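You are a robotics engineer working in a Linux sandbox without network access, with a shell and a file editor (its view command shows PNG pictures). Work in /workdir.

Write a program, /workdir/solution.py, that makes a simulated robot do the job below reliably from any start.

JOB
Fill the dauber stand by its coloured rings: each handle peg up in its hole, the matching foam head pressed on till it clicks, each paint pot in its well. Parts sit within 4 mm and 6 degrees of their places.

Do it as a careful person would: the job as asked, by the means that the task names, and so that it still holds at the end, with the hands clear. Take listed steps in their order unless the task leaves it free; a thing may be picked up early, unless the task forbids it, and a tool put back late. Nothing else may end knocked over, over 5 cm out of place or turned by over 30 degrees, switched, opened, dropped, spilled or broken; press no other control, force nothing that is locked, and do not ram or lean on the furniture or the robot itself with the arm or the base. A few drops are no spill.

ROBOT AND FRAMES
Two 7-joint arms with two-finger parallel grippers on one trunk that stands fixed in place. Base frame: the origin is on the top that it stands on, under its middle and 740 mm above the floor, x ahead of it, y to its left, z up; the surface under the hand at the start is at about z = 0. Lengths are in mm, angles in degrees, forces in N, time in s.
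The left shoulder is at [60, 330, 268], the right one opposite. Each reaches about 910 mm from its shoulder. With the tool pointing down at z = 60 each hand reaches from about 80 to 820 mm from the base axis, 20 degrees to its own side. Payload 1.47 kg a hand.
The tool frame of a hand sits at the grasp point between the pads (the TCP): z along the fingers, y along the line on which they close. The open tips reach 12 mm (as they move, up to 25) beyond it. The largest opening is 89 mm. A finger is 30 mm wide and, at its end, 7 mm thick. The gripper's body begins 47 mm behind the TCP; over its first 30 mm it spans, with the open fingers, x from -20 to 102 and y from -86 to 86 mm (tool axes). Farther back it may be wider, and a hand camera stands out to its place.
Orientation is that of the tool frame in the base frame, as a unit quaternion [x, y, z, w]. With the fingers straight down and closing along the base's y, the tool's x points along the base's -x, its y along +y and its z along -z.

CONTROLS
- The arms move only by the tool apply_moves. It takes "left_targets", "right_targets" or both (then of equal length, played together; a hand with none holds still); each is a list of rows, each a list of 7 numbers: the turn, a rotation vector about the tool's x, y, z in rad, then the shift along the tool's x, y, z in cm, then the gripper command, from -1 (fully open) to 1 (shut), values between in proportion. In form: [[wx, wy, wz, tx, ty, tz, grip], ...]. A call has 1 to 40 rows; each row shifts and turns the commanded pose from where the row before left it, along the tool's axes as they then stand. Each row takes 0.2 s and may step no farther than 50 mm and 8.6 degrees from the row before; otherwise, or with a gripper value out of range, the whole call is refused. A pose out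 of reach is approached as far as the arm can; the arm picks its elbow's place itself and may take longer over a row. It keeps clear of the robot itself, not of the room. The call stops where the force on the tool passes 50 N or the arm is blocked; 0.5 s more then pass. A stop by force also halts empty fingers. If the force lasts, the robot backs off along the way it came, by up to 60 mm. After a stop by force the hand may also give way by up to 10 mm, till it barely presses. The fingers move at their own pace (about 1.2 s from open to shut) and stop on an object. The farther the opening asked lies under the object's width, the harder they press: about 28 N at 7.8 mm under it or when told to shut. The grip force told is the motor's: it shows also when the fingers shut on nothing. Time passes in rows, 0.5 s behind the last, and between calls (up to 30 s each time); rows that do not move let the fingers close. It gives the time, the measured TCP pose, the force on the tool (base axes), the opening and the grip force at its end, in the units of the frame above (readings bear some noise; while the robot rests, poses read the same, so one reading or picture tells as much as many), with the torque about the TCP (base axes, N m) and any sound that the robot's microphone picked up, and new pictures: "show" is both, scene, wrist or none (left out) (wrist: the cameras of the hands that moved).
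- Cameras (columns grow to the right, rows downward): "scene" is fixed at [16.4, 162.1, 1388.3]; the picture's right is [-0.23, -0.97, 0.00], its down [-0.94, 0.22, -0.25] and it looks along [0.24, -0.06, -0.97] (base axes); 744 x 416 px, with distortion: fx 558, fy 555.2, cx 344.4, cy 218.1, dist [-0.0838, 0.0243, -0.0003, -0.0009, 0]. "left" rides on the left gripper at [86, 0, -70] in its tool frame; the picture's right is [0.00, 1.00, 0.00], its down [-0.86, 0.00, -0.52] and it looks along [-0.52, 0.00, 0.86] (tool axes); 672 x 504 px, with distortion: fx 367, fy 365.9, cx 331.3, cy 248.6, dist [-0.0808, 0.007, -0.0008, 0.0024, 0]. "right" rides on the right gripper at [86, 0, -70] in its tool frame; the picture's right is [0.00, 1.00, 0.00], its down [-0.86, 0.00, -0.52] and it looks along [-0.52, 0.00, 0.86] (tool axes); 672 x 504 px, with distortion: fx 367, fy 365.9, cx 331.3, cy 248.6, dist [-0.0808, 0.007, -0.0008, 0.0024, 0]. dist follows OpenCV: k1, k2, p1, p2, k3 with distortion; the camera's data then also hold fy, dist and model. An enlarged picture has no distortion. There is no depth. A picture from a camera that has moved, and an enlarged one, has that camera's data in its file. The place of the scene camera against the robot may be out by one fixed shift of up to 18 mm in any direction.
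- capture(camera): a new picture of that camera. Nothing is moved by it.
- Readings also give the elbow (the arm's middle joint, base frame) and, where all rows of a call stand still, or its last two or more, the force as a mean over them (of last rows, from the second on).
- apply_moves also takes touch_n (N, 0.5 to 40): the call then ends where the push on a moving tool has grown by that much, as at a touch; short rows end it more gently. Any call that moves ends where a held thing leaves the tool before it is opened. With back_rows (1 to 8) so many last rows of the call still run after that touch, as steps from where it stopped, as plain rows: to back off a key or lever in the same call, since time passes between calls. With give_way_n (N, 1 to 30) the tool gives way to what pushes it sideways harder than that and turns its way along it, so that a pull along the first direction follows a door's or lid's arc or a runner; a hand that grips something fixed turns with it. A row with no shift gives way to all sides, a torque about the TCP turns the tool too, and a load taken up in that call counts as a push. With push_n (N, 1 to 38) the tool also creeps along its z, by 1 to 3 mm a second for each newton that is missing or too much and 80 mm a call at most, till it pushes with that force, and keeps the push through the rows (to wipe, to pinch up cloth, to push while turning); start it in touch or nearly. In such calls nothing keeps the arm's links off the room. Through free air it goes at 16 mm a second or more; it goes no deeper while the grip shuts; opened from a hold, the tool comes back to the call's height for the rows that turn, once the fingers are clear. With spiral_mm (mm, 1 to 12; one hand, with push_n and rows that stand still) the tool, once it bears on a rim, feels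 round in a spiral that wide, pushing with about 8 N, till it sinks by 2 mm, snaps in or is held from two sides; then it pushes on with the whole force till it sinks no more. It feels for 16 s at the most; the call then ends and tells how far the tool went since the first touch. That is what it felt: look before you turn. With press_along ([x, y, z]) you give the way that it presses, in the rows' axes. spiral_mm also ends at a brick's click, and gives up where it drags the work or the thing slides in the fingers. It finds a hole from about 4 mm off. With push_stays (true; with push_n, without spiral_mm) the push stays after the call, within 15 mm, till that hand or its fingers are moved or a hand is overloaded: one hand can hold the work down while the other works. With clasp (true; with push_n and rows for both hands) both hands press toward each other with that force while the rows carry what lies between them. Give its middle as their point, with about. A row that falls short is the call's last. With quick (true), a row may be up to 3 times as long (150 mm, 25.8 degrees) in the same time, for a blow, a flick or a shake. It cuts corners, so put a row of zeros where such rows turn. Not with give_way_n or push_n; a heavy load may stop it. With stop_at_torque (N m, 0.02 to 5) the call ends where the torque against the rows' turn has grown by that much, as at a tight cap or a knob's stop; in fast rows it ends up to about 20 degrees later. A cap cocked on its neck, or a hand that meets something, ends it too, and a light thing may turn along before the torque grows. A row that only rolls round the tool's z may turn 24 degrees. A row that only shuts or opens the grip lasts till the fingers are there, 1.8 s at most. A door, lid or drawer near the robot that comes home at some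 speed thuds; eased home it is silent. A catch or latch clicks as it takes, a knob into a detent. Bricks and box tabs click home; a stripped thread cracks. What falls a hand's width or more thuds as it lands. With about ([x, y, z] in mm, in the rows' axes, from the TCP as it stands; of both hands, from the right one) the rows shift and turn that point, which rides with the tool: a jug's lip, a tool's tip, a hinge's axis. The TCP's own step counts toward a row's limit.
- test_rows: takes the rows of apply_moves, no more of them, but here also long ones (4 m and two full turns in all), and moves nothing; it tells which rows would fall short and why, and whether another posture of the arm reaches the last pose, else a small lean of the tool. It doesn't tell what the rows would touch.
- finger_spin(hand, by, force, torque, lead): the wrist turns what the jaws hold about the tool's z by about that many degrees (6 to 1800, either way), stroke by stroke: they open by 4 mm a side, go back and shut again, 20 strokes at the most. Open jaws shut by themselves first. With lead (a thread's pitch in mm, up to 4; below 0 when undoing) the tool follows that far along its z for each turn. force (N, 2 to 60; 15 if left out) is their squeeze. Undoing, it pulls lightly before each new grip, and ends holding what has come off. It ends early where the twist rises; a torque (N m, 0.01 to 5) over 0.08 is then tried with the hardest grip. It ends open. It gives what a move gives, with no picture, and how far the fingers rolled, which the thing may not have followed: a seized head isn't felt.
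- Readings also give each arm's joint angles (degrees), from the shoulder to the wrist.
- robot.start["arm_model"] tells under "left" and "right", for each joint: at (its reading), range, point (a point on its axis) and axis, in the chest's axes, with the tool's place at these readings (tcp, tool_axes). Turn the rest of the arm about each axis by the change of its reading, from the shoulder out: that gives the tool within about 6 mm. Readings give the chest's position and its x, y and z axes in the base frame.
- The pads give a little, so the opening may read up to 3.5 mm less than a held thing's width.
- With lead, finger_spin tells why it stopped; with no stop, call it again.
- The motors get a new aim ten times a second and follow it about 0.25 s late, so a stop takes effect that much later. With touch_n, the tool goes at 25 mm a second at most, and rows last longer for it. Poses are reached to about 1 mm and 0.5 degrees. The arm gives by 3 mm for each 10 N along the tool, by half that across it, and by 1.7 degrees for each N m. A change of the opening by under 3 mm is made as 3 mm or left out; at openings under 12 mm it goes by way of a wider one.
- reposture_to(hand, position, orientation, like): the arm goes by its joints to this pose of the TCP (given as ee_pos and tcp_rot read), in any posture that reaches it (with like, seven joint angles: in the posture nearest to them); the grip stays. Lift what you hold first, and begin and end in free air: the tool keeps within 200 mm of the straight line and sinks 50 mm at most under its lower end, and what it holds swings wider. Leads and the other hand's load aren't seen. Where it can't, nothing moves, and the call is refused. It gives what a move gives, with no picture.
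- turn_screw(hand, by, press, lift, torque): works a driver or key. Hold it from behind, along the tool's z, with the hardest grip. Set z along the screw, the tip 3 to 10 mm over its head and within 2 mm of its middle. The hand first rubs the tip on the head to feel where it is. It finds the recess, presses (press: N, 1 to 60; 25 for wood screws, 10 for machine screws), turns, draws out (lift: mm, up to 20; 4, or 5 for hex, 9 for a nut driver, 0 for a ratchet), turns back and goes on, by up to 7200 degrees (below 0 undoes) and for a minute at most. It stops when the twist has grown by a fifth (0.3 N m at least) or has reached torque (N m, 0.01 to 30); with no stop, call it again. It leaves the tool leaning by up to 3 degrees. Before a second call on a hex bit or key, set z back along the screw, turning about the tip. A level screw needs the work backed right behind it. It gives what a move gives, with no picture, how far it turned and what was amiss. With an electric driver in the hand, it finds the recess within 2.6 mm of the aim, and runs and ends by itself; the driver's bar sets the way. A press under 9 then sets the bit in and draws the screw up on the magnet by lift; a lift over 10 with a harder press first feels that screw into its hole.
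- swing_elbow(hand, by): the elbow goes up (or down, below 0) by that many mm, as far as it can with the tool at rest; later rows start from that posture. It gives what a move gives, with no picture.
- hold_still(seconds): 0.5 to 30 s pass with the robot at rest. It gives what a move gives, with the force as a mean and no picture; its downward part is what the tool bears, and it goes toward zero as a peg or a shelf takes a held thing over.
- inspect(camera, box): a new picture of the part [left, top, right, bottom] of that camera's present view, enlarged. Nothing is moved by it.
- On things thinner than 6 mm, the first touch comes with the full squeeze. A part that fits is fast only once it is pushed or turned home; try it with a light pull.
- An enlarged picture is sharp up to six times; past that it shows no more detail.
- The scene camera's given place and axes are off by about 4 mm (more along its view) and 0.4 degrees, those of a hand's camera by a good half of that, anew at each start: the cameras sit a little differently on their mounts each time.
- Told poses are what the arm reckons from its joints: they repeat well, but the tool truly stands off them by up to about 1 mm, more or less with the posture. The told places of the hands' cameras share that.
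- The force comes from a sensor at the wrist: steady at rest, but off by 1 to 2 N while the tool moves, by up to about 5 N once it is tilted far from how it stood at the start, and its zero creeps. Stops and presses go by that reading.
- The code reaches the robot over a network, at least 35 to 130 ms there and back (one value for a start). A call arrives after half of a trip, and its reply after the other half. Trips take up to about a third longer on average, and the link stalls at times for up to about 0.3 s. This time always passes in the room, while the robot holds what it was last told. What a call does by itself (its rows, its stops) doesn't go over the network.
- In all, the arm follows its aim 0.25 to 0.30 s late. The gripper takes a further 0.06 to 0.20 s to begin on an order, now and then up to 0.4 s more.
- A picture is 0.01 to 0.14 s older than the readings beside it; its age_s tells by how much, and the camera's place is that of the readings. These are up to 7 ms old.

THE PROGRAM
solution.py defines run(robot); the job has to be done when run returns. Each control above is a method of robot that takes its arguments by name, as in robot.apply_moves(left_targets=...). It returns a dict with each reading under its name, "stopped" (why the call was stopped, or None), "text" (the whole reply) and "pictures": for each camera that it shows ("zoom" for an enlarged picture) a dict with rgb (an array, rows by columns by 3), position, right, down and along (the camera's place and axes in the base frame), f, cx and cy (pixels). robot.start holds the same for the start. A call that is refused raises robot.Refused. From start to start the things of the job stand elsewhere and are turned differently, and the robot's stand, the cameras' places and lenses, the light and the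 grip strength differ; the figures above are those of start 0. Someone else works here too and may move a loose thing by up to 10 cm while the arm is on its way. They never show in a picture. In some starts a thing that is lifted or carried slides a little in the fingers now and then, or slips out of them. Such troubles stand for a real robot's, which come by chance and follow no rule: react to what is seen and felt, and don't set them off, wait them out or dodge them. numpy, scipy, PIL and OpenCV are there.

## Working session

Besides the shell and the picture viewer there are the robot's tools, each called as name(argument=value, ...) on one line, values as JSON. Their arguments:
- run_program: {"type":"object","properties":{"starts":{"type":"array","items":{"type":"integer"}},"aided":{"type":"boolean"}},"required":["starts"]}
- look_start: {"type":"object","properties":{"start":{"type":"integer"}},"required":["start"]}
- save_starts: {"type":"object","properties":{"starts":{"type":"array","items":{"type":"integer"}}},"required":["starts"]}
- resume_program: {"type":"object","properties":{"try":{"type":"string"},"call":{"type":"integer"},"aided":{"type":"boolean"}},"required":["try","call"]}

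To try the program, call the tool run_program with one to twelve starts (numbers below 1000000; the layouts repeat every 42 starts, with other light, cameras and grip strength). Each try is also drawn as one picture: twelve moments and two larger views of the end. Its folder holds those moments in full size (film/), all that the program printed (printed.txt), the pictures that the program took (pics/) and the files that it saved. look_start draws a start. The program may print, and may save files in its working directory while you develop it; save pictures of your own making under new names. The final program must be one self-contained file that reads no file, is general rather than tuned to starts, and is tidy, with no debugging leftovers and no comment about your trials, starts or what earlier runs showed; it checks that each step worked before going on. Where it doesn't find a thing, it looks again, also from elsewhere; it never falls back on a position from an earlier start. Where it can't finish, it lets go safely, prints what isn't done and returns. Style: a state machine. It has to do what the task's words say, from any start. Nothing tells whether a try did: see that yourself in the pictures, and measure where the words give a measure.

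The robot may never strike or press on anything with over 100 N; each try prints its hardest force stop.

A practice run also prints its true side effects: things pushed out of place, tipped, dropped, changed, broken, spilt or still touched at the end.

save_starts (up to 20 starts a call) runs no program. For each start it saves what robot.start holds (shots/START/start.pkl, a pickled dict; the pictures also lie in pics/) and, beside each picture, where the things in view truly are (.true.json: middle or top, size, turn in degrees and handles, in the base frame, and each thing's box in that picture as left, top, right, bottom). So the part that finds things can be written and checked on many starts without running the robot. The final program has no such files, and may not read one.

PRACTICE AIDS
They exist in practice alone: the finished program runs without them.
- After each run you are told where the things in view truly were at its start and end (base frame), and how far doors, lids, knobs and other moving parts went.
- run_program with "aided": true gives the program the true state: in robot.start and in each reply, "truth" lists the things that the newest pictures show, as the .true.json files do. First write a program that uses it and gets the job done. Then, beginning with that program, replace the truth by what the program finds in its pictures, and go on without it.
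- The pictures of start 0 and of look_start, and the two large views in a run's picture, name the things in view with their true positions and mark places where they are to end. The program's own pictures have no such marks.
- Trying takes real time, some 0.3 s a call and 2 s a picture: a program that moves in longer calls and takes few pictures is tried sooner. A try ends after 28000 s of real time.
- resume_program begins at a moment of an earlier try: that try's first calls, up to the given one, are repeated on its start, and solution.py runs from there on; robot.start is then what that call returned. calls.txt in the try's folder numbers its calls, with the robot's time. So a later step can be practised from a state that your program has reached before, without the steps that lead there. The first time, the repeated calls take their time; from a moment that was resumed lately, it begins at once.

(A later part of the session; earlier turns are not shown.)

```bash
cd /workdir && cat src/p3_eyes.py
```

```text
# ---------------------------------------------------------------------------------------- finding things

# How each kind can come to rest: (profile, tilt of its axis, directions of the tilt to try).  The usual way is first.
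RESTS = {"pot": [("pot", 0, 1), ("pot", 90, 16), ("pot", 180, 1)],
         "head": [("head", 0, 1), ("head", 88, 16), ("head", 167, 6), ("head", 180, 1)],
         "handle": [("handle in socket", 0, 1), ("handle", 87, 40)]}
EDGE_TILT = 18.0                    # of a part that stands half on the board

Find = namedtuple("Find", "score pose profile")
NOTHING = Find(0.0, None, None)
Seed = namedtuple("Seed", "pixel height rests")     # a pixel that may show the point at this height on a part's axis
# A telltale patch on a part: its material, its height on the axis, its least and most area, and its radius if it is round.
Mark = namedtuple("Mark", "material height areas radius rests")


class Part:
    def __init__(self, kind, colour):
        self.kind, self.colour, self.name = kind, colour, f"{MATERIALS[colour]} {kind}"
        self.shapes = {profile: Solid(PROFILES[profile], colour) for profile, _, _ in RESTS[kind]}
        self.solid = self.shapes[kind]
        self.pose, self.profile, self.pillars = None, kind, []
        self.score = 0.0            # of the sighting that gave the pose; 0 while the pose is only a guess
        self.views = []             # pictures that showed it at this pose
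        self.placed = False
        self.clicked = False        # of a head: it was heard to snap onto its peg

    @property
    def middle(self):
        return placed(self.pose, self.solid.middle)

    @property
    def axis(self):
        return self.pose.R[:, 2]

    @property
    def tilt(self):
        return angle_between(self.axis, UP)

    @property
    def find(self):
        return Find(self.score, self.pose, self.profile)

    @property
    def credit(self):
        return self.score + Eyes.SECOND_VIEW * (len(self.views) > 1)

    @property
    def sure(self):
        """Whether one picture showed it plainly, or several agree."""
        return self.credit >= Eyes.SURE

    def balls(self):
        """Balls along the axis that wrap the part: (height, radius)."""
        if self.kind == "handle":
            return np.array([(h, 7.0) for h in range(5, 80, 10)] + [(82.0, 11.0), (92.0, 6.0)])
        return np.array([(14.0, 21.5), (self.solid.length - 15.0, 22.0)])

    def put(self, pose):
        """Note where the part is, and the upright cylinders that it takes up."""
        self.pose = pose
        if self.tilt > 8.0:
            spots = ((placed(pose, h * UP), r) for h, r in self.balls())
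            self.pillars = [(x, y, r, z - r, z + r) for (x, y, z), r in spots]
            return
        bands = [(0, self.solid.length, self.solid.radius)]
        if self.kind == "handle":
            bands = [(0, 79, 6.5), (79, COLLAR_TOP, 10.5), (COLLAR_TOP, self.solid.length, 4.5)]
        if self.profile == "handle in socket":
            bands.append((0, SOCKET_TOP - BOARD_TOP, SOCKET_RADIUS))
        self.pillars = [(*placed(pose, (low + high) / 2 * UP)[:2], r, pose.p[2] + low, pose.p[2] + high)
                        for low, high, r in bands]

    def adopt(self, find, views):
        self.score, self.profile, self.views = find.score, find.profile, views
        self.put(find.pose)

    def lose(self):
        self.score, self.views, self.placed = 0.0, [], False


def moved(pose, pivot, x):
    """A pose shifted by x[:3] and tipped by x[3:5] degrees about a point of its own."""
    R = pose.R @ turn(np.radians([x[3], x[4], 0.0]))
    return Pose(placed(pose, pivot) + x[:3] - R @ pivot, R)


def blobs(picture, material, areas):
    """The middle pixels of those patches of a material whose area in mm2 lies in a range."""
    mask = ((picture.likeness[..., material] > 0.5) & picture.free).astype(np.uint8)
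    _, _, stats, centres = cv2.connectedComponentsWithStats(cv2.morphologyEx(mask, cv2.MORPH_OPEN, np.ones((2, 2))))
    sight = picture.at_height(np.nan_to_num(centres), 30.0) - picture.pose.p
    sizes = stats[:, cv2.CC_STAT_AREA] * ((sight @ picture.pose.R[:, 2]) / picture.focal[0]) ** 2
    return centres[1:][(sizes[1:] > areas[0]) & (sizes[1:] < areas[1])]


def discs(picture, material, points, radius):
    """The pixels of those points around which the picture shows a round outline of a material, the plainest first."""
    pixels = picture.project(points)
    nearby = cv2.blur(picture.likeness[..., material].astype(np.float32), (25, 25))
    points = points[picture.lookup(picture.free, pixels) & (picture.lookup(nearby, pixels) > 0.2)]
    if not len(points):
        return
    sight = unit(points - picture.pose.p)
    one = unit(np.cross(sight, picture.pose.R[:, 0]))
    rim = np.einsum("kj,jnc->nkc", circle(16)[:, :2], np.stack([one, np.cross(sight, one)]))
    width = max(2.5, 1.5 * picture.mm_per_pixel(points.mean(axis=0)))
    inside, outside = (picture.project(points[:, None] + (radius + side) * rim) for side in (-width, width))
    fitting = contrast(picture.lookup(picture.rgb, inside), picture.lookup(picture.rgb, outside))
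    scores = (fitting * picture.looks_like(material, inside) * picture.lookup(picture.free, outside)).mean(axis=1)
    while scores.max() > 0.3:
        spot = points[scores.argmax()]
        scores[np.linalg.norm(points - spot, axis=1) < 1.5 * radius] = 0.0
        yield picture.project(spot)


def ring_evidence(picture, xs, ys, z, rim):
    """For each point of a grid and each colour, how well the picture shows a ring around it."""
    pixels, step = picture.project(level_grid(xs, ys, z)), xs[1] - xs[0]
    plan = picture.lookup(picture.likeness, pixels).astype(np.float32)
    distance = step * np.hypot(*np.mgrid[-12:13, -12:13])
    on, off = (np.maximum(0.0, 1.0 - np.abs(distance - radius) / step) for radius in (rim - 3.0, rim + 3.5))
    wood = cv2.filter2D(plan[..., WOOD], -1, off / off.sum())
    rings = np.stack([cv2.filter2D(plan[..., colour], -1, on / on.sum()) for colour in range(len(COLOURS))])
    return (wood * rings - 0.25) * picture.lookup(picture.free, pixels)


class Eyes:
    # Scores: taken as it is; worth a closer look; enough where it is expected; not there.
    SURE, LIKELY, POSSIBLE, GONE = 0.62, 0.45, 0.35, 0.25
    SECOND_VIEW = 0.09              # what it adds to a score that views from two sides agree

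    def __init__(self, room):
        self.room = room
        self.cameras = {hand: Camera() for hand in HANDS}
        self.blanks = {kind: Part(kind, PAINTED) for kind in KINDS}
        self.ring_colours = [ANY] * len(SLOT_Y)
        self.phantoms = []          # where a part was thought to be, and wasn't

    def hidden(self, *skip):
        """Tells which points are covered by other things, of those that are surely there."""
        skip += tuple(part for part in self.room.parts.values() if not (part.sure or part.placed))
        return lambda points, eye: self.room.hides(points, eye, skip)

    # -- the stand and the board

    @staticmethod
    def fit_place(shape, pictures, place, reaches, hidden=None, spread=(30.0, 30.0, 10.0)):
        def place_of(x):
            return Place(place.xy + x[:2], place.yaw + x[2])

        x = fit(shape, pictures, lambda x: place_of(x).pose, np.zeros(3), lambda x: x / spread, reaches, hidden)
        return place_of(x)

    def find_stand(self, pictures):
        """Look for the two rows of rings anywhere in some pictures; True if they are there."""
        step, best, place = 3.0, 0.0, None
        xs, ys = np.arange(-50.0, 750.0, step), np.arange(-650.0, 650.0, step)
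        maps = [sum(ring_evidence(picture, xs, ys, z, rim) for picture in pictures) for _, z, rim in RINGS]
        rings = [([x, y, 0.0], evidence.max(axis=0) if colour == ANY else evidence[colour])
                 for y, colour in zip(SLOT_Y, self.ring_colours) for (x, _, _), evidence in zip(RINGS, maps)]
        for yaw in np.arange(-180.0, 180.0, 2.0):
            total = sum(np.roll(evidence, -np.rint(about_z(yaw) @ centre / step).astype(int)[:2], (0, 1))
                        for centre, evidence in rings)
            if total.max() > best:
                i, j = np.unravel_index(total.argmax(), total.shape)
                best, place = total.max(), Place(np.array([xs[i], ys[j]]), yaw)
        if best < 1.5:
            return False
        self.room.move_stand(self.fit_place(ring_shape(self.ring_colours), pictures, place, (5, 2.5)))
        return True

    def track_stand(self, picture):
        """Follow a small move of the stand; False if the picture doesn't show it about where it was."""
        shape, hidden = ring_shape(self.ring_colours), self.hidden()
        place = self.fit_place(shape, [picture], self.room.stand, (8, 4, 2), hidden, (5.0, 5.0, 0.3))
        if Sighting(picture, shape, place.pose, hidden).score() < self.LIKELY:
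            return False
        self.room.move_stand(place)
        return True

    def read_rings(self, pictures):
        """Tell each slot's colour; True if every ring was seen plainly."""
        votes = np.zeros((len(SLOT_Y), len(COLOURS)))
        for picture in pictures:
            for x, z, rim in RINGS:
                centres = level_grid([x], SLOT_Y, z).reshape(-1, 1, 3)
                on, off = (picture.project(self.room.stand.to_base(centres + (rim + side) * circle(12)))
                           for side in (-3.0, 3.0))
                fitting = picture.lookup(picture.likeness, on)[..., :BLACK] * picture.looks_like(WOOD, off)[..., None]
                votes += ((fitting - 0.25) * picture.lookup(picture.free, on)[..., None]).mean(axis=1)
        slots, colours = linear_sum_assignment(-votes)
        if votes[slots, colours].min() > 0.5:
            self.ring_colours = list(colours)
        return ANY not in self.ring_colours

    def find_board(self, pictures):
        shape, stand = board_shape(), self.room.stand
        line = np.arange(-200.0, 201.0, 8.0)
        middles = stand.to_base(level_grid(line, line, 0.0).reshape(-1, 3))
        edges, R = select(shape.whole.edges, slice(None, None, 2)), about_z(stand.yaw)
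        votes = np.zeros(len(middles))
        for picture in pictures:
            inside, outside = (picture.project(middles[:, None] + (edges.points + side * edges.across) @ R.T)
                               for side in (-7.0, 7.0))
            fitting = picture.looks_like(WOOD, inside) * (1.0 - picture.looks_like(WOOD, outside))
            seen = picture.lookup(picture.free, inside) & picture.lookup(picture.free, outside)
            votes += ((fitting - 0.2) * seen).sum(axis=1)
        self.room.board = self.fit_place(shape, pictures, Place(middles[votes.argmax(), :2], stand.yaw), (8, 4))

    def calibrate(self, camera, pictures):
        """Find how a camera sits on its hand, from views of the rings; True if they agree."""
        stand, told, shape = self.room.stand, camera.told_mount, ring_shape([ANY] * len(SLOT_Y))

        def place_of(x):
            camera.mount = Pose(told.p + x[3:6], told.R @ turn(np.radians(x[6:9])))
            return Place(stand.xy + x[:2], stand.yaw + x[2])

        place = place_of(fit(shape, pictures, lambda x: place_of(x).pose, np.zeros(9),
                             lambda x: np.append(x[3:6] / 2.0, x[6:] / 0.2), (7, 4, 2, 2), self.hidden()))
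        self.room.move_stand(place)
        if not self.read_rings(pictures):
            return False
        shape = ring_shape(self.ring_colours)
        return all(Sighting(picture, shape, place.pose, self.hidden()).score() > self.SURE for picture in pictures)

    # -- loose parts

    def guesses(self, part, spot, rests):
        """The ways in which a part might rest near a spot: (profile, floor, axes)."""
        room = self.room
        for floor in {room.floor_at(near) for near in np.vstack([spot, spot + 14.0 * circle(6)])}:
            for profile, tilt, count in rests:
                yield profile, floor, math.sin(math.radians(tilt)) * circle(count) + math.cos(math.radians(tilt)) * UP
        if len(rests) > 1 and part.kind != "handle" and -28.0 < room.on_board_by(spot) < 8.0:
            outward = min(about_z(room.board.yaw + 90.0 * np.arange(4))[:, :, 0],
                          key=lambda way: room.on_board_by(spot + 10.0 * way))
            yield part.kind, 0.0, [unit(UP + math.tan(math.radians(EDGE_TILT)) * outward)]

    def search(self, part, pictures, seed, reach=10.0):
        """The resting pose that fits best, within some mm of a seed in the first picture."""
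        picture, finds = pictures[0], []
        spot = picture.at_height(seed.pixel, 30.0)[0]
        reach /= picture.mm_per_pixel(spot)

        def resting(shape, floor, axis, pixel):
            z = floor + shape.rest_height(axis) + (seed.height - shape.middle[2]) * axis[2]
            return Pose(picture.at_height(pixel, z)[0] - seed.height * axis, frame_around(axis))

        for profile, floor, axes in self.guesses(part, spot, seed.rests):
            shape, best = part.shapes[profile], NOTHING
            for axis in axes:
                sighting = Sighting(picture, shape, resting(shape, floor, axis, seed.pixel))
                shift, score = sighting.slide(reach, max(2.0, reach / 8)) if sighting.is_usable() else (None, 0.0)
                if score > best.score:
                    best = Find(score, resting(shape, floor, axis, seed.pixel + shift), profile)
            finds.append(best)
        least = max(0.22, 0.6 * max(find.score for find in finds))
        finds = [self.settle(part, pictures, find) for find in finds if find.score > least]
        return max(finds, key=self.merit, default=NOTHING)

    def merit(self, find):
        """A find's score, weighed by whether the board's edge allows it to stand so."""
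        foot, tilt = find.pose.p, angle_between(find.pose.R[:, 2], UP)
        inside = self.room.on_board_by(foot)
        if tilt < 5.0:
            return find.score + (0.03 if (inside > -3.0 if foot[2] > BOARD_TOP / 2 else inside < -13.0) else -0.15)
        return find.score - (0.15 if tilt < 45.0 and not -18.0 < inside < 6.0 else 0.0)

    def settle(self, part, pictures, find):
        """Refine a resting pose; the height and the tilt give only a little."""
        shape, tilt = part.shapes[find.profile], angle_between(find.pose.R[:, 2], UP)
        hidden = self.hidden(part)
        give = 0.3 if tilt < 5.0 else 2.0

        def pose_of(x):
            return moved(find.pose, shape.middle, x)

        def prior(x):
            tipped = x[3:] if tilt < 5.0 or tilt > 175.0 else [angle_between(pose_of(x).R[:, 2], UP) - tilt]
            return np.concatenate([x[:2] / 20.0, [x[2] / (0.5 * give)], np.divide(tipped, give), x[3:] / 30.0])

        pose = pose_of(fit(shape, pictures, pose_of, np.zeros(5), prior, (5, 3, 2), hidden))
        sightings = [Sighting(picture, shape, pose, hidden) for picture in pictures]
        shares = np.array([sighting.share for sighting in sightings])
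        score = np.dot([sighting.score() for sighting in sightings], shares) / max(shares.sum(), 1e-6)
        return Find(float(score * ramp(shares.max(), 0.25, 0.65)), pose, find.profile)

    def colour_of(self, kind, picture, find):
        """The colour that a picture shows on a find's painted faces, or None if it shows too little of them."""
        sighting = Sighting(picture, self.blanks[kind].shapes[find.profile], find.pose)
        pixels = sighting.patches[sighting.materials == PAINTED]
        if len(pixels) < 3:
            return None
        paint, woodiness = paint_and_wood(*np.median(picture.lookup(picture.chroma, pixels), axis=0))
        if kind == "handle":        # an upright shaft is lit by the board
            woodiness -= 0.16 * abs(find.pose.R[2, 2])
        if paint < 0.22:
            return GREEN if paint < -0.2 else WHITE
        limit = min(0.18, 0.22 * paint) if kind == "pot" else 0.18      # glare makes a lid pale
        return PURPLE if woodiness < -limit else PINK if woodiness < limit else RED

    @staticmethod
    def marks(part):
        """What gives a part away: its lid, its socket, its collar or its own colour."""
        rests = RESTS[part.kind]
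        if part.kind == "pot":
            return [Mark(BLACK, 39.0, (120, 1800), 17.0, rests)]
        if part.kind == "head":
            return [Mark(part.colour, 26.0, (250, 2200), part.solid.radius, rests)]
        if part.colour == PAINTED:
            return [Mark(BROWN, 14.0, (300, 1800), SOCKET_RADIUS, rests[:1])]
        return [Mark(part.colour, 40.0, (300, 1400), None, rests[1:]), Mark(WOOD, 85.0, (80, 450), None, rests[1:])]

    def seeds(self, part, pictures, by_outline):
        """Where some pictures might show a part, (picture, seed): by patches of colour, or by round outlines."""
        grid = level_grid(*(np.arange(low, high, 3.0) for low, high in self.room.work_area()), 0.0).reshape(-1, 3)
        for picture, mark in product(pictures, self.marks(part)):
            if not by_outline:
                pixels = blobs(picture, mark.material, mark.areas)
            elif mark.radius:
                pixels = discs(picture, mark.material, grid + (mark.height + BOARD_TOP / 2) * UP, mark.radius)
            else:
                continue
            for pixel in islice((pixel for pixel in pixels if self.is_vacant(picture, pixel)), 10 if by_outline else 40):
                yield picture, Seed(pixel, mark.height, mark.rests)

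    def is_vacant(self, picture, pixel):
        """Whether a pixel looks, not too flatly, into the work area, and at nothing that is known to be there."""
        room, spot = self.room, picture.at_height(pixel, 25.0)[0]
        low, high = np.transpose(room.work_area())
        if np.any(spot[:2] < low) or np.any(spot[:2] > high) or angle_between(picture.pose.p - spot, UP) > 62.0:
            return False
        if room.gap_to_robot(picture.at_height(pixel, 12.0)[0]) < 3.0:
            return False
        floor = room.floor_at(picture.at_height(pixel, WELL_TOP)[0])
        return not self.hidden()(picture.at_height(pixel, floor + 4.0), picture.pose.p)[0]

    def is_apart(self, part, find):
        """Whether a find is no piece of the robot, of the stand or of another part that has been seen."""
        room, middle = self.room, placed(find.pose, part.solid.middle)
        weaker = [other for other in room.parts.values() if other is part or other.score < 0.8 * find.score]
        if room.gap_to_robot(middle * [1.0, 1.0, 0.0]) < 10.0 or room.gap_to_things(middle[None], weaker)[0] < 3.0:
            return False
        doubtful = room.floor_at(middle) > BOARD_TOP or any(math.dist(middle, spot) < 20.0 for spot in self.phantoms)
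        return find.score >= self.SURE or not doubtful

    def scan(self, pictures):
        """Look in some pictures, taken one after the other, for the parts that have not been seen for sure."""
        parts = self.room.parts
        strays = [part for part in parts.values() if part.kind == "handle" and part.pose is not None]
        heads = [parts["head", colour] for colour in (GREEN, RED, PURPLE, PINK, WHITE)]
        for by_outline, sought in product((False, True), (self.blanks["pot"], self.blanks["handle"], *strays, *heads)):
            wanted = [part for part in parts.values() if part.kind == sought.kind and not (part.sure or part.placed)
                      and sought.colour in (PAINTED, part.colour)]
            for picture, seed in self.seeds(sought, pictures, by_outline) if wanted else ():
                find = self.search(sought, [picture], seed)
                if find.score < self.LIKELY:
                    continue
                colour = self.colour_of(sought.kind, picture, find)
                part = parts.get((sought.kind, sought.colour if colour is None else colour))
                if part in wanted:
                    views = self.views_of(part, find, picture, pictures)
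                    self.consider(part, self.search(part, views, seed), views)
                    if part.sure and len(part.views) > 1:
                        wanted.remove(part)
                if not wanted:
                    break

    def consider(self, part, find, views):
        """Take a find for the part if it is the most credible so far."""
        credit = find.score + self.SECOND_VIEW * (len(views) > 1)
        if find.score > self.LIKELY and credit > part.credit and self.is_apart(part, find):
            part.adopt(find, views)

    def shows(self, picture, part, find):
        """Whether a picture has a free and near enough view of a find."""
        sighting = Sighting(picture, part.shapes[find.profile], find.pose, self.hidden(part))
        return sighting.share > 0.8 and picture.mm_per_pixel(find.pose.p) < 1.4

    def views_of(self, part, find, first, pictures):
        """The first picture and up to two more that show a find from other sides."""
        views = [first]
        for picture in sorted(pictures, key=lambda picture: picture.mm_per_pixel(find.pose.p)):
            apart = min(angle_between(view.pose.p - find.pose.p, picture.pose.p - find.pose.p) for view in views)
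            if len(views) < 3 and apart > 12.0 and self.shows(picture, part, find):
                views.append(picture)
        return views

    def review(self, picture):
        """Give up the loose parts that a new picture plainly doesn't show where they were, and look for them."""
        for part in self.room.parts.values():
            if part.score and not part.placed and self.shows(picture, part, part.find):
                if Sighting(picture, part.shapes[part.profile], part.pose, self.hidden(part)).score() < self.LIKELY:
                    if self.settle(part, [picture], part.find).score < self.GONE:
                        part.lose()
        self.scan([picture])

    def examine(self, part, picture):
        """Measure a part closely, with the earlier views to tell how it rests; True if it is there."""
        seed = Seed(picture.project(part.middle), part.solid.middle[2], RESTS[part.kind])
        find, views = self.search(part, [picture], seed, 14.0), []
        if part.views:
            unmoved = self.settle(part, [picture, *part.views], part.find)
            agreed = max(self.search(part, [picture, *part.views], seed, 14.0), unmoved, key=lambda find: find.score)
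            if agreed.score > max(self.LIKELY, find.score - 0.2):
                find, views = self.settle(part, [picture], agreed), part.views
        expected = find.score and part.sure and math.dist(find.pose.p, part.pose.p) < 4.0
        if (find.score < (self.POSSIBLE if expected else self.LIKELY)
                or self.colour_of(part.kind, picture, find) not in (part.colour, None)):
            self.phantoms.append(part.middle)
            part.lose()
            return False
        part.adopt(find, views or [picture])
        return True

    # -- parts in the hand and in the stand

    def home_of(self, part):
        """The pose in which a part belongs."""
        if part.kind == "head":
            handle = self.room.parts["handle", part.colour]
            if handle.placed:
                return Pose(placed(handle.pose, COLLAR_TOP * UP), np.eye(3))
        x, z = {"handle": (HOLE_X, HOLE_FLOOR), "head": (HOLE_X, HOLE_FLOOR + COLLAR_TOP),
                "pot": (WELL_X, WELL_FLOOR)}[part.kind]
        return Pose(self.room.stand.to_base([x, SLOT_Y[self.ring_colours.index(part.colour)], z]), np.eye(3))

    def at_home(self, part, picture):
        """Fit a part where it belongs; a handle has some play in its hole."""
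        home, hidden = self.home_of(part), self.hidden(part)
        spread = (0.4, 0.4, 0.1, 3.0, 3.0) if part.kind == "handle" else (2.0, 2.0, 0.3, 0.5, 0.5)
        pivot = (HOLE_TOP - HOLE_FLOOR) / 2 * UP
        x = fit(part.solid, [picture], lambda x: moved(home, pivot, x), np.zeros(5), lambda x: x / spread,
                (10, 5, 2), hidden)
        sighting = Sighting(picture, part.solid, moved(home, pivot, x), hidden)
        return Find(sighting.score(), sighting.pose, part.kind), sighting.share * sighting.is_usable()

    @staticmethod
    def in_hand(part, picture, held, width):
        """Measure a held part in the tool's frame, starting from where it was gripped; foam is squashed to the width."""
        tool, pivot = picture.tool, part.solid.middle
        squash = np.diag([1.0, min(1.0, width / (2 * part.solid.radius)) if part.kind == "head" else 1.0, 1.0])

        def pose_of(x):
            pose = moved(held, pivot, x)
            return joined(tool, Pose(squash @ pose.p, squash @ pose.R))

        finds = []
        for slid in (0.0, 4.0, 9.0, 14.0, 19.0, -5.0, -10.0):
            start = np.append(-slid * held.R[:, 2], [0.0, 0.0])
            x = fit(part.solid, [picture], pose_of, start,
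                    lambda x: np.append((x - start)[:3] @ held.R / (0.35, 0.5, 3.0), x[3:]), (9, 4, 2))
            score = Sighting(picture, part.solid, pose_of(x)).score() - 0.003 * abs(slid)
            finds.append(Find(score, moved(held, pivot, x), part.kind))
        return max(finds, key=lambda find: find.score)
```

```bash
cd /workdir && cat src/p4_rig.py src/p5_plan.py
```

```text
# ---------------------------------------------------------------------------------------- motion

class Setback(Exception):
    """A step could not be planned, or it did not end as it should."""


# A pose to work at, the pose in free air from which it is approached, and a posture for that.
Way = namedtuple("Way", "goal hover posture cost")


class Rig:
    ROW_MM, ROW_DEGREES = 46.0, 8.3
    TRANSIT_GAP = 15.0              # room kept around a hand on its way
    LANES_X = (330.0, 440.0)        # lanes this far ahead are clear of the trunk
    FREE_Z = 190.0                  # from this height on, a hand passes over everything
    WORK_GAP = 1.0                  # room needed where it takes or puts a part (twice that while planning ahead)
    WITHDRAWAL = 54.0               # and on this much of the way back from there

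    def __init__(self, robot):
        self.robot = robot
        self.reading = robot.start
        chest = np.array(robot.start["chest position"])
        self.arms = {hand: Arm(robot.start["arm_model"][hand], chest) for hand in HANDS}
        centres, radii = self.arms["left"].hull(self.joints("left")[None])
        self.room = Room({hand: arm.shoulder for hand, arm in self.arms.items()}, (centres[0, :, 1] + radii).max())
        self.parking = {hand: self.joints(hand) for hand in HANDS}      # the posture in which each arm last waited
        self.aim = {hand: self.measured(hand) for hand in HANDS}
        self.opening = dict.fromkeys(HANDS, FULL_OPENING)
        self.load = dict.fromkeys(HANDS)        # balls around the held part, in the tool frame
        self.heard = []
        self.verdicts = {}                      # on the paths that were tested since the last move

    # -- readings

    def measured(self, hand):
        return Pose(np.array(self.reading[hand + "_ee_pos"]),
                    Rotation.from_quat(self.reading[hand + "_tcp_rot"]).as_matrix())

    def joints(self, hand):
        return np.radians(self.reading[hand + "_joint angles"])

    def width(self, hand):
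        return self.reading[hand + "_width"]

    def heard_click(self):
        return any("snap" in sound or "click" in sound for sound in self.heard)

    def call(self, control, **arguments):
        self.verdicts.clear()
        try:
            self.reading = getattr(self.robot, control)(**arguments)
        except self.robot.Refused as refusal:
            raise Setback(f"{control} was refused: {refusal}") from refusal
        self.heard += [line for line in self.reading["text"].splitlines() if line.startswith("heard")]
        return self.reading

    # -- plain moves

    def rows(self, hand, path):
        grip = 1.0 - 2.0 * self.opening[hand] / FULL_OPENING
        rows, last = [], self.aim[hand]
        for p, R in zip(*path):
            rows.append([*rotvec_of(last.R.T @ R).tolist(), *(last.R.T @ (p - last.p) / 10.0).tolist(), grip])
            last = Pose(p, R)
        return rows

    def path(self, start, legs, step=ROW_MM):
        """The poses, row by row, along some legs (pose, laps)."""
        pieces = []
        for number, (goal, laps) in enumerate(legs, 1):
            moves = laps or not (np.allclose(goal.p, start.p) and np.allclose(goal.R, start.R))
            if moves or (number == len(legs) and not pieces):
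                pieces.append(between(start, goal, steps_between(start, goal, step, self.ROW_DEGREES, laps), laps))
            start = goal
        return Pose(*(np.concatenate(column) for column in zip(*pieces)))

    def drive(self, hand, path, **options):
        """Run along a path; False if the arm was stopped or fell short."""
        rows = self.rows(hand, path)
        for first in range(0, len(rows), 40):
            reply = self.call("apply_moves", **{hand + "_targets": rows[first:first + 40]}, **options)
            if reply["stopped"] or "out of reach" in reply["text"]:
                self.aim[hand] = self.measured(hand)
                return False
        self.aim[hand] = Pose(path.p[-1], path.R[-1])
        return True

    def line(self, hand, goal, step=ROW_MM, **options):
        return self.drive(hand, self.path(self.aim[hand], [(goal, 0)], step), **options)

    def shift(self, hand, by, step=ROW_MM, **options):
        aim = self.aim[hand]
        return self.line(hand, Pose(aim.p + by, aim.R), step, **options)

    def grip(self, hand, opening):
        self.opening[hand] = opening
        self.shift(hand, np.zeros(3))
        return self.width(hand)

    def sink_to(self, hand, goal):
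        """Come down to a pose closely, in stages that each make up for half of what the last one missed."""
        for height in (12.0, 6.0, 0.0):
            stage = goal.p + height * UP
            self.must(self.line(hand, Pose(stage, goal.R), 8.0), hand)
            self.aim[hand] = Pose((stage + self.measured(hand).p) / 2, goal.R)

    def photograph(self, hand):
        """The hand camera's picture data, taken at rest."""
        self.shift(hand, np.zeros(3), show="wrist")
        self.aim[hand] = self.measured(hand)
        return self.reading["pictures"][hand]

    def in_reach(self, hand, path):
        """The robot's own word on whether it can run a path without meeting itself."""
        rows = self.rows(hand, path)[:40]
        key = hand, str(rows)
        if key not in self.verdicts:
            self.verdicts[key] = self.robot.test_rows(**{hand + "_targets": rows})["text"]
        return "every row is in reach" in self.verdicts[key]

    # -- clearance

    def hand_shape(self, hand, opening=None):
        """The hand with what it holds."""
        if self.load[hand] is not None:
            return np.vstack([hand_balls(self.width(hand)), self.load[hand]])
        return hand_balls(self.opening[hand] if opening is None else opening)

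    def arm_clearance(self, hand, postures, ahead=False):
        """For each posture, the least room around the arm; for planning ahead, the other arm counts as parked."""
        room, other = self.room, HANDS[hand == "left"]
        centres, radii, _ = self.arms[hand].balls(postures)
        gaps = np.min([room.gap_to_things(centres) - 10.0, room.gap_to_trunk(centres), room.gap_to_walls(centres)], axis=0)
        gaps[:, -4:] = np.minimum(gaps[:, -4:], room.gap_to_pedestal(centres[:, -4:], hand) + 5.0)
        ours, our_radii = self.arms[hand].hull(postures)
        theirs, their_radii = self.arms[other].hull((self.parking[other] if ahead else self.joints(other))[None])
        apart = np.linalg.norm(ours[:, :, None] - theirs, axis=-1) - their_radii - our_radii[:, None]
        return np.minimum((gaps - radii).min(axis=1), apart.min(axis=(1, 2)))

    def is_clear(self, hand, start, postures, tight_ends=()):
        """Whether a run of postures keeps its distance; less room will do near those ends (0, -1) that are tight."""
        postures = np.vstack([start, postures])
        postures = np.insert(postures, np.arange(1, len(postures)), (postures[1:] + postures[:-1]) / 2, axis=0)
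        tool = self.arms[hand].forward(postures)[2]
        around_hand, wanted = self.room.hand_clearance(tool, self.hand_shape(hand)), self.TRANSIT_GAP
        for end in tight_ends:
            away = (np.linalg.norm((tool.p - tool.p[end])[:, :2], axis=1)
                    + 60.0 * np.linalg.norm(tool.R - tool.R[end], axis=(1, 2)))
            wanted = np.minimum(wanted, min(around_hand[end], 5.0) - 1.5 + 0.12 * away)
        around_arm = self.arm_clearance(hand, postures)
        return np.all(around_hand >= wanted) and around_arm.min() >= min(0.0, around_arm[0] - 1.5)

    # -- planning

    def strain(self, hand, postures, goals, hovers, ahead=False):
        """How ill some postures at the hover poses suit the work below and the way up; infinite if not at all."""
        arm = self.arms[hand]
        above = Pose(np.maximum(hovers.p, [-np.inf, -np.inf, self.FREE_Z]), hovers.R)
        halfway = Pose((hovers.p + above.p) / 2, hovers.R)
        risen = arm.slide(postures, hovers, halfway)
        stages = np.vstack([arm.slide(postures, hovers, goals), postures, risen, arm.slide(risen, halfway, above)])
        errors = np.linalg.norm(arm.forward(stages)[2].p - np.vstack([goals.p, hovers.p, halfway.p, above.p]),
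                                axis=1)
        room = np.where((errors < 3.0) & (arm.slack(stages) > 3.0), self.arm_clearance(hand, stages, ahead), -1.0)
        room, awkwardness = room.reshape(4, -1), arm.awkwardness(stages).reshape(4, -1)
        least = room[:2].min(axis=0)
        strain = awkwardness.max(axis=0) + 0.25 * np.maximum(0.0, 40.0 - least) + 30.0 * (room.min(axis=0) < 0.0)
        return np.where(least < 0.0, np.inf, strain)

    def ways(self, hand, goals, hovers, penalties, opening, skip=(), ahead=False, keep=6):
        """The best ways to work at one of some poses, cheapest first."""
        if not len(goals.p):
            return []
        arm, balls = self.arms[hand], hand_balls(opening)
        gaps = np.min([self.room.hand_clearance(Pose(goals.p + back * unit(hovers.p - goals.p), goals.R), balls, skip)
                       for back in np.linspace(0.0, self.WITHDRAWAL, 4)], axis=0)
        aloft = self.room.hand_clearance(hovers, self.hand_shape(hand, opening))
        costs = np.asarray(penalties, float) + 2.0 * np.maximum(0.0, 8.0 - gaps)
        usable = np.flatnonzero((gaps >= self.WORK_GAP * (1 + ahead)) & (aloft >= 5.0))
        usable = usable[np.argsort(costs[usable], kind="stable")]
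        ways = []
        for first in range(0, len(usable), 48):
            batch = usable[first:first + 48]
            if len(ways) >= keep and costs[batch[0]] > ways[keep - 1].cost:
                break
            index, postures = arm.postures_for(select(goals, batch))
            if not len(index):
                continue
            index = batch[index]
            goal, hover = select(goals, index), select(hovers, index)
            postures = arm.slide(postures, goal, hover)
            total = (costs[index] + self.strain(hand, postures, goal, hover, ahead)
                     + 0.04 * np.degrees(np.abs(postures - self.joints(hand)).max(axis=1)))
            for choice in np.unique(index[np.isfinite(total)]):
                best = np.argmin(np.where(index == choice, total, np.inf))
                ways.append(Way(select(goals, choice), select(hovers, choice), postures[best], total[best]))
            ways.sort(key=lambda way: way.cost)
        return ways[:keep]

    def exits(self, hand, pose, posture, z):
        """Clear ways from a pose to the height z, straight up or to a lane in front: (stops, last posture)."""
        arm, (x, y, low), upright = self.arms[hand], pose.p, tool_axes(yaw_of(pose.R))
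        lane_y = np.clip(y, arm.shoulder[1] - 380.0, arm.shoulder[1] + 380.0)
        near, far = (Pose(np.array([lane_x, lane_y, z]), upright) for lane_x in self.LANES_X)
        above, lifted = np.array([x, y, z]), Pose(np.array([x, y, min(z, low + 80.0)]), pose.R)
        for stops in ([Pose(above, pose.R)], [Pose(above, upright)], [lifted, near], [lifted, far], [near],
                      [Pose(np.append(near.p[:2], low), pose.R), near]):
            postures = arm.follow(posture, self.path(pose, [(stop, 0) for stop in stops]))
            if postures is not None and self.is_clear(hand, posture, postures, (0,)):
                yield stops, postures[-1]

    def crossings(self, hand, way, heights):
        """Pairs of a way out of the present pose and a way (backwards) into the hover pose."""
        start = self.aim[hand]
        for z in heights:
            entries = list(islice(self.exits(hand, way.hover, way.posture, z), 3))
            exits = ((stops, last) for stops, last in self.exits(hand, start, self.joints(hand), z)
                     if self.in_reach(hand, self.path(start, [(stop, 0) for stop in stops])))
            if entries:
                yield from ((out, entry) for out in islice(exits, 3) for entry in entries)

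    def routes(self, hand, way):
        """Legs to the hover pose, the plainest first; the wrist may turn either way round."""
        start = self.aim[hand]
        top = max(start.p[2], way.hover.p[2])
        turns = (0, -1 if wrapped(yaw_of(way.hover.R) - yaw_of(start.R)) > 0 else 1)
        for laps in turns:
            yield [(way.hover, laps)]
        for (out, _), (back, _) in self.crossings(hand, way, top + np.array([0.0, 45.0, 100.0, 170.0])):
            for laps in turns:
                yield [(stop, laps * (stop is back[-1])) for stop in out + back[::-1] + [way.hover]]

    def travel_by_rows(self, hand, way):
        arm, posture = self.arms[hand], self.joints(hand)
        goal, hover = select(way.goal, None), select(way.hover, None)
        limit = self.strain(hand, way.posture[None], goal, hover)[0] + 8.0
        for legs in self.routes(hand, way):
            path = self.path(self.aim[hand], legs)
            postures = arm.follow(posture, path)
            if (postures is not None and self.strain(hand, postures[-1:], goal, hover)[0] < limit
                    and self.is_clear(hand, posture, postures, (0, -1)) and self.in_reach(hand, path)):
                self.must(self.drive(hand, path), hand)
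                return True
        return False

    def travel_by_joints(self, hand, way):
        """Change the posture high above the table, then come down."""
        top = max(self.aim[hand].p[2], way.hover.p[2])
        for (out, first), (back, last) in self.crossings(hand, way, np.unique(np.maximum(top, [230.0, 290.0, 360.0]))):
            if not self.is_clear(hand, first, np.linspace(first, last, 25)):
                continue
            self.must(self.drive(hand, self.path(self.aim[hand], [(stop, 0) for stop in out])), hand)
            return self.reposture(hand, back[-1], last) and self.travel_by_rows(hand, way)
        return False

    def reposture(self, hand, pose, posture):
        """Go to a pose by the joints; False if the robot won't."""
        try:
            self.call("reposture_to", hand=hand, position=pose.p.tolist(), like=np.degrees(posture).tolist(),
                      orientation=Rotation.from_matrix(pose.R).as_quat().tolist())
        except Setback:
            return False
        self.aim[hand] = self.measured(hand) if self.reading["stopped"] else pose
        self.must(not self.reading["stopped"], hand)
        return True

    def turn_shoulder(self, hand, heading):
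        """Turn the shoulder toward a heading as far as there is room; the tool ends where it is."""
        start = self.joints(hand)
        for posture in self.arms[hand].swivel(start, heading)[:1:-1]:
            if self.is_clear(hand, start, np.linspace(start, posture, 15)):
                self.reposture(hand, self.aim[hand], posture)
                return

    def must(self, arrived, hand):
        if not arrived:
            raise Setback(f"the {hand} arm was stopped on its way: {self.reading['stopped'] or 'out of reach'}")

    def rise(self, hand):
        """Lift the hand slowly, its fingers as they are, from where no route can be foreseen; False if that isn't safe."""
        start, opening = self.aim[hand], self.opening[hand]
        if self.load[hand] is None:
            self.opening[hand] = min(self.width(hand), FULL_OPENING)
        top = Pose(start.p + 70.0 * UP, start.R)
        path, postures = self.path(start, [(top, 0)], 12.0), self.arms[hand].slide(self.joints(hand)[None], start, top)
        risen = (start.p[2] < self.FREE_Z and self.room.hand_clearance(path, self.hand_shape(hand)).min() > 0.0
                 and self.arm_clearance(hand, postures)[0] > 0.0 and self.in_reach(hand, path) and self.drive(hand, path))
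        self.opening[hand] = opening
        return risen

    def travel(self, hand, ways):
        """Go to the hover pose of the first way that works out, and return that way."""
        for way in ways:
            if self.travel_by_rows(hand, way) or self.travel_by_joints(hand, way):
                descent = self.path(self.aim[hand], [(way.goal, 0)])
                if np.allclose(way.goal.p, way.hover.p) or self.in_reach(hand, descent):
                    return way
        if ways and self.rise(hand):
            return self.travel(hand, ways)
        raise Setback(f"no way for the {hand} hand")

    def go_to_any(self, hand, poses, penalties=None):
        """Go to one of some poses in free air, the earlier ones preferred."""
        goals = Pose(*(np.array(column) for column in zip(*poses)))
        penalties = np.arange(len(poses)) if penalties is None else penalties
        return self.travel(hand, self.ways(hand, goals, goals, penalties, self.opening[hand]))



# ---------------------------------------------------------------------------------------- taking and putting

# Where on its axis a part is gripped; the openings for reaching round it and for holding it; the least and most that
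# the fingers read on it.  The usual grip is first; a handle is taken by its shaft only where it lies.
Grip = namedtuple("Grip", "height wide tight least most")
GRIPS = {"handle": [Grip(83.0, 36.0, 12.2, 14.0, 22.0),
                    *(Grip(height, 20.0, 0.0, 6.0, 15.0) for height in (50.0, 39.0, 28.0, 17.0, 6.0))],
         "head": [Grip(25.0, 56.0, 20.0, 24.0, 43.0)],
         "pot": [Grip(35.0, 50.0, 26.0, 30.0, 37.0)]}

# How far above its place a part is lined up, how deep it goes in, and with what force.
Seating = namedtuple("Seating", "hover depth push")
SEATINGS = {"handle": Seating(48.0, 32.0, 5.0), "head": Seating(35.0, 10.0, 16.0), "pot": Seating(32.0, 12.0, 5.0)}


class Errand(Enum):
    """Where a part is brought: to its place, or to a free spot where it is taken anew."""
    HOME = auto()
    STANDING = auto()
    LYING = auto()
    UPSIDE_DOWN = auto()

    @property
    def tilt(self):
        return {Errand.LYING: 89.0, Errand.UPSIDE_DOWN: 180.0}.get(self, 0.0)


Plan = namedtuple("Plan", "errand hand grip pitch")     # the pitch is the tool's lean against the part's axis


class Planner:
    """Chooses the hand, the grip and the errand for a part."""
    YAWS = np.arange(0.0, 360.0, 15.0)
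    LEANS = (0, 12, -12, 18, 24, -24, 35, -35, 45, -45, 55, -55, 62, -62)
    PAD = np.array([0.0, 0.0, 10.0])    # the middle of the pads, in the tool's frame
    STANDOFF = 70.0                     # from a grip back to the pose from which the part is measured
    TOO_COSTLY = 110.0

    def __init__(self, rig, eyes):
        self.rig, self.room, self.eyes = rig, rig.room, eyes

    def grasps(self, part, plan):
        """Tool poses that take a part as planned, their hover poses and their penalties.

        A low part is taken by the pads' corner, and higher still where a finger would meet the board.
        """
        grip, centre = plan.grip, placed(part.pose, plan.grip.height * UP)
        R = (frame_around(part.axis) if part.tilt > 5.0 else np.eye(3)) @ tool_axes(self.YAWS, plan.pitch)
        R = R[(R[:, 2, 2] < -math.cos(math.radians(63.0))) & (np.abs(R[:, 2, 1]) < 0.24)]
        floor = part.middle[2] - part.solid.rest_height(part.axis)
        floors = [floor, BOARD_TOP] if floor < BOARD_TOP - 3.0 else [floor]
        R, floors = np.tile(R, (len(floors), 1, 1)), np.repeat(floors, len(R))
        to_corner = np.outer(np.sign(R[:, 2, 0]), [-15.0, 0.0, 0.0]) + fingertip(max(grip.least, 18.0)) * UP - self.PAD
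        depths = centre[2] - floors - 3.0 - np.abs(R[:, 2, 1]) * (grip.wide / 2 + 7.0)
        share = np.clip(1.0 + depths / (to_corner * R[:, 2]).sum(axis=1), 0.0, 0.7)
        p = centre - np.einsum("nij,nj->ni", R, self.PAD + share[:, None] * to_corner)
        back = UP if part.profile == "handle in socket" else -R[:, :, 2]
        penalties = 20.0 * np.abs(R[:, 2, 1]) + 25.0 * (1.0 + R[:, 2, 2]) + 30.0 * share ** 2
        return Pose(p, R), Pose(p + self.STANDOFF * back, R), penalties

    def pick_ways(self, part, plan, ahead=False):
        return self.rig.ways(plan.hand, *self.grasps(part, plan), plan.grip.wide, [part], ahead)

    def floors(self, part, errand):
        """The spots on which an errand may end, with their penalties."""
        home = self.eyes.home_of(part).p
        if errand is Errand.HOME:
            return home[None], np.zeros(1)
        if part.kind == "handle" and errand is Errand.STANDING:
            spots = np.array([[*xy, BOARD_TOP] for xy in self.room.sockets]).reshape(-1, 3)
            return spots, 0.02 * np.linalg.norm(spots - home, axis=1)
        spots, gaps = self.room.free_spots([part])
        detours = np.linalg.norm(spots - home, axis=1) + np.linalg.norm(spots - part.middle, axis=1)
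        off_centre = np.maximum(0.0, np.abs(spots[:, 1]) - 150.0)      # the other hand may have to take over
        penalties = 0.25 * np.maximum(0.0, 110.0 - gaps) + 0.02 * detours + (0.03 if part.tilt > 5.0 else 0.2) * off_centre
        best = [index for index in np.argsort(penalties)[:12] if gaps[index] > part.solid.middle[2] + 23.0]
        return spots[best], penalties[best]

    @staticmethod
    def setting(part, held, R, floor):
        """The tool's pose at which a held part rests on a spot."""
        middle = floor + part.solid.rest_height(R @ held.R[:, 2]) * UP
        return Pose(middle - R @ placed(held, part.solid.middle), R)

    def place_ways(self, part, plan, held, ahead=False):
        axis, tilt = held.R[:, 2], plan.errand.tilt
        pitch = math.degrees(math.atan2(-axis[0], -axis[2]))
        lean = pitch - math.copysign(tilt, pitch)
        if tilt:                            # a part that is let go a little askew settles by itself
            attitudes = [(tool_axes(0.0, lean), 0.0), (tool_axes(0.0, lean - math.copysign(6.0, lean)), 6.0)]
        else:
            attitudes = [(righting(tool_axes(0.0, lean) @ axis) @ tool_axes(0.0, lean), 0.0)]
        options = [(*self.setting(part, held, spin @ R, floor), detour + askew)
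                   for floor, detour in zip(*self.floors(part, plan.errand))
                   for R, askew in attitudes for spin in about_z(self.YAWS)]
        if not options:
            return []
        p, R, penalties = (np.array(column) for column in zip(*options))
        goals, hovers = Pose(p, R), Pose(p + SEATINGS[part.kind].hover * UP, R)
        if plan.errand is Errand.LYING:     # the next grasp comes in over the part's top end
            approaches = goals.p + 90.0 * goals.R @ axis + 60.0 * UP
            penalties += 0.6 * np.maximum(0.0, 80.0 - self.room.gap_to_things(approaches, [part]))
        return self.rig.ways(plan.hand, goals, hovers, penalties, GRIPS[part.kind][0].wide, [part], ahead)

    def errands(self, part):
        """What may be done with a part as it rests, the most direct first, with the leans to put it down at."""
        if part.tilt < 5.0:
            yield Errand.HOME, self.LEANS[:7]
        elif part.kind == "handle":
            yield Errand.HOME, [lean for lean in self.LEANS if lean <= 35]
        yield Errand.STANDING, self.LEANS
        if part.tilt > 45.0:
            yield Errand.LYING, self.LEANS
        if part.tilt > 135.0:
            yield Errand.UPSIDE_DOWN, self.LEANS[:3]

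    def plan(self, part, hands, failures):
        """The cheapest plan for the most direct errand; each failure of an errand, or a hand and pitch, adds to its cost."""
        grips = GRIPS[part.kind] if part.tilt > 45.0 else GRIPS[part.kind][:1]
        for errand, leans in self.errands(part):
            best, least = None, self.TOO_COSTLY
            for hand, grip, lean in product(hands, grips, leans):
                plan = Plan(errand, hand, grip, lean + math.copysign(errand.tilt, lean))
                cost = (12.0 * hands.index(hand) + 3.0 * grips.index(grip)
                        + 30.0 * failures[hand, plan.pitch] + 15.0 * failures[errand])
                if part.tilt < 45.0:        # a very low or a raised camera sees little of what is under the part
                    cost += max(0.3 * lean, 1.5 * (lean - 20.0), -0.6 * lean)
                picks = cost + 8.0 < least and self.pick_ways(part, plan, ahead=True)
                if picks and cost + picks[0].cost < least:
                    puts = self.place_ways(part, plan, relative(picks[0].goal, part.pose), ahead=True)
                    if puts and cost + picks[0].cost + puts[0].cost < least:
                        best, least = plan, cost + picks[0].cost + puts[0].cost
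            if best:
                return best
        failures.clear()
        raise Setback(f"no hand can get at the {part.name}")
```

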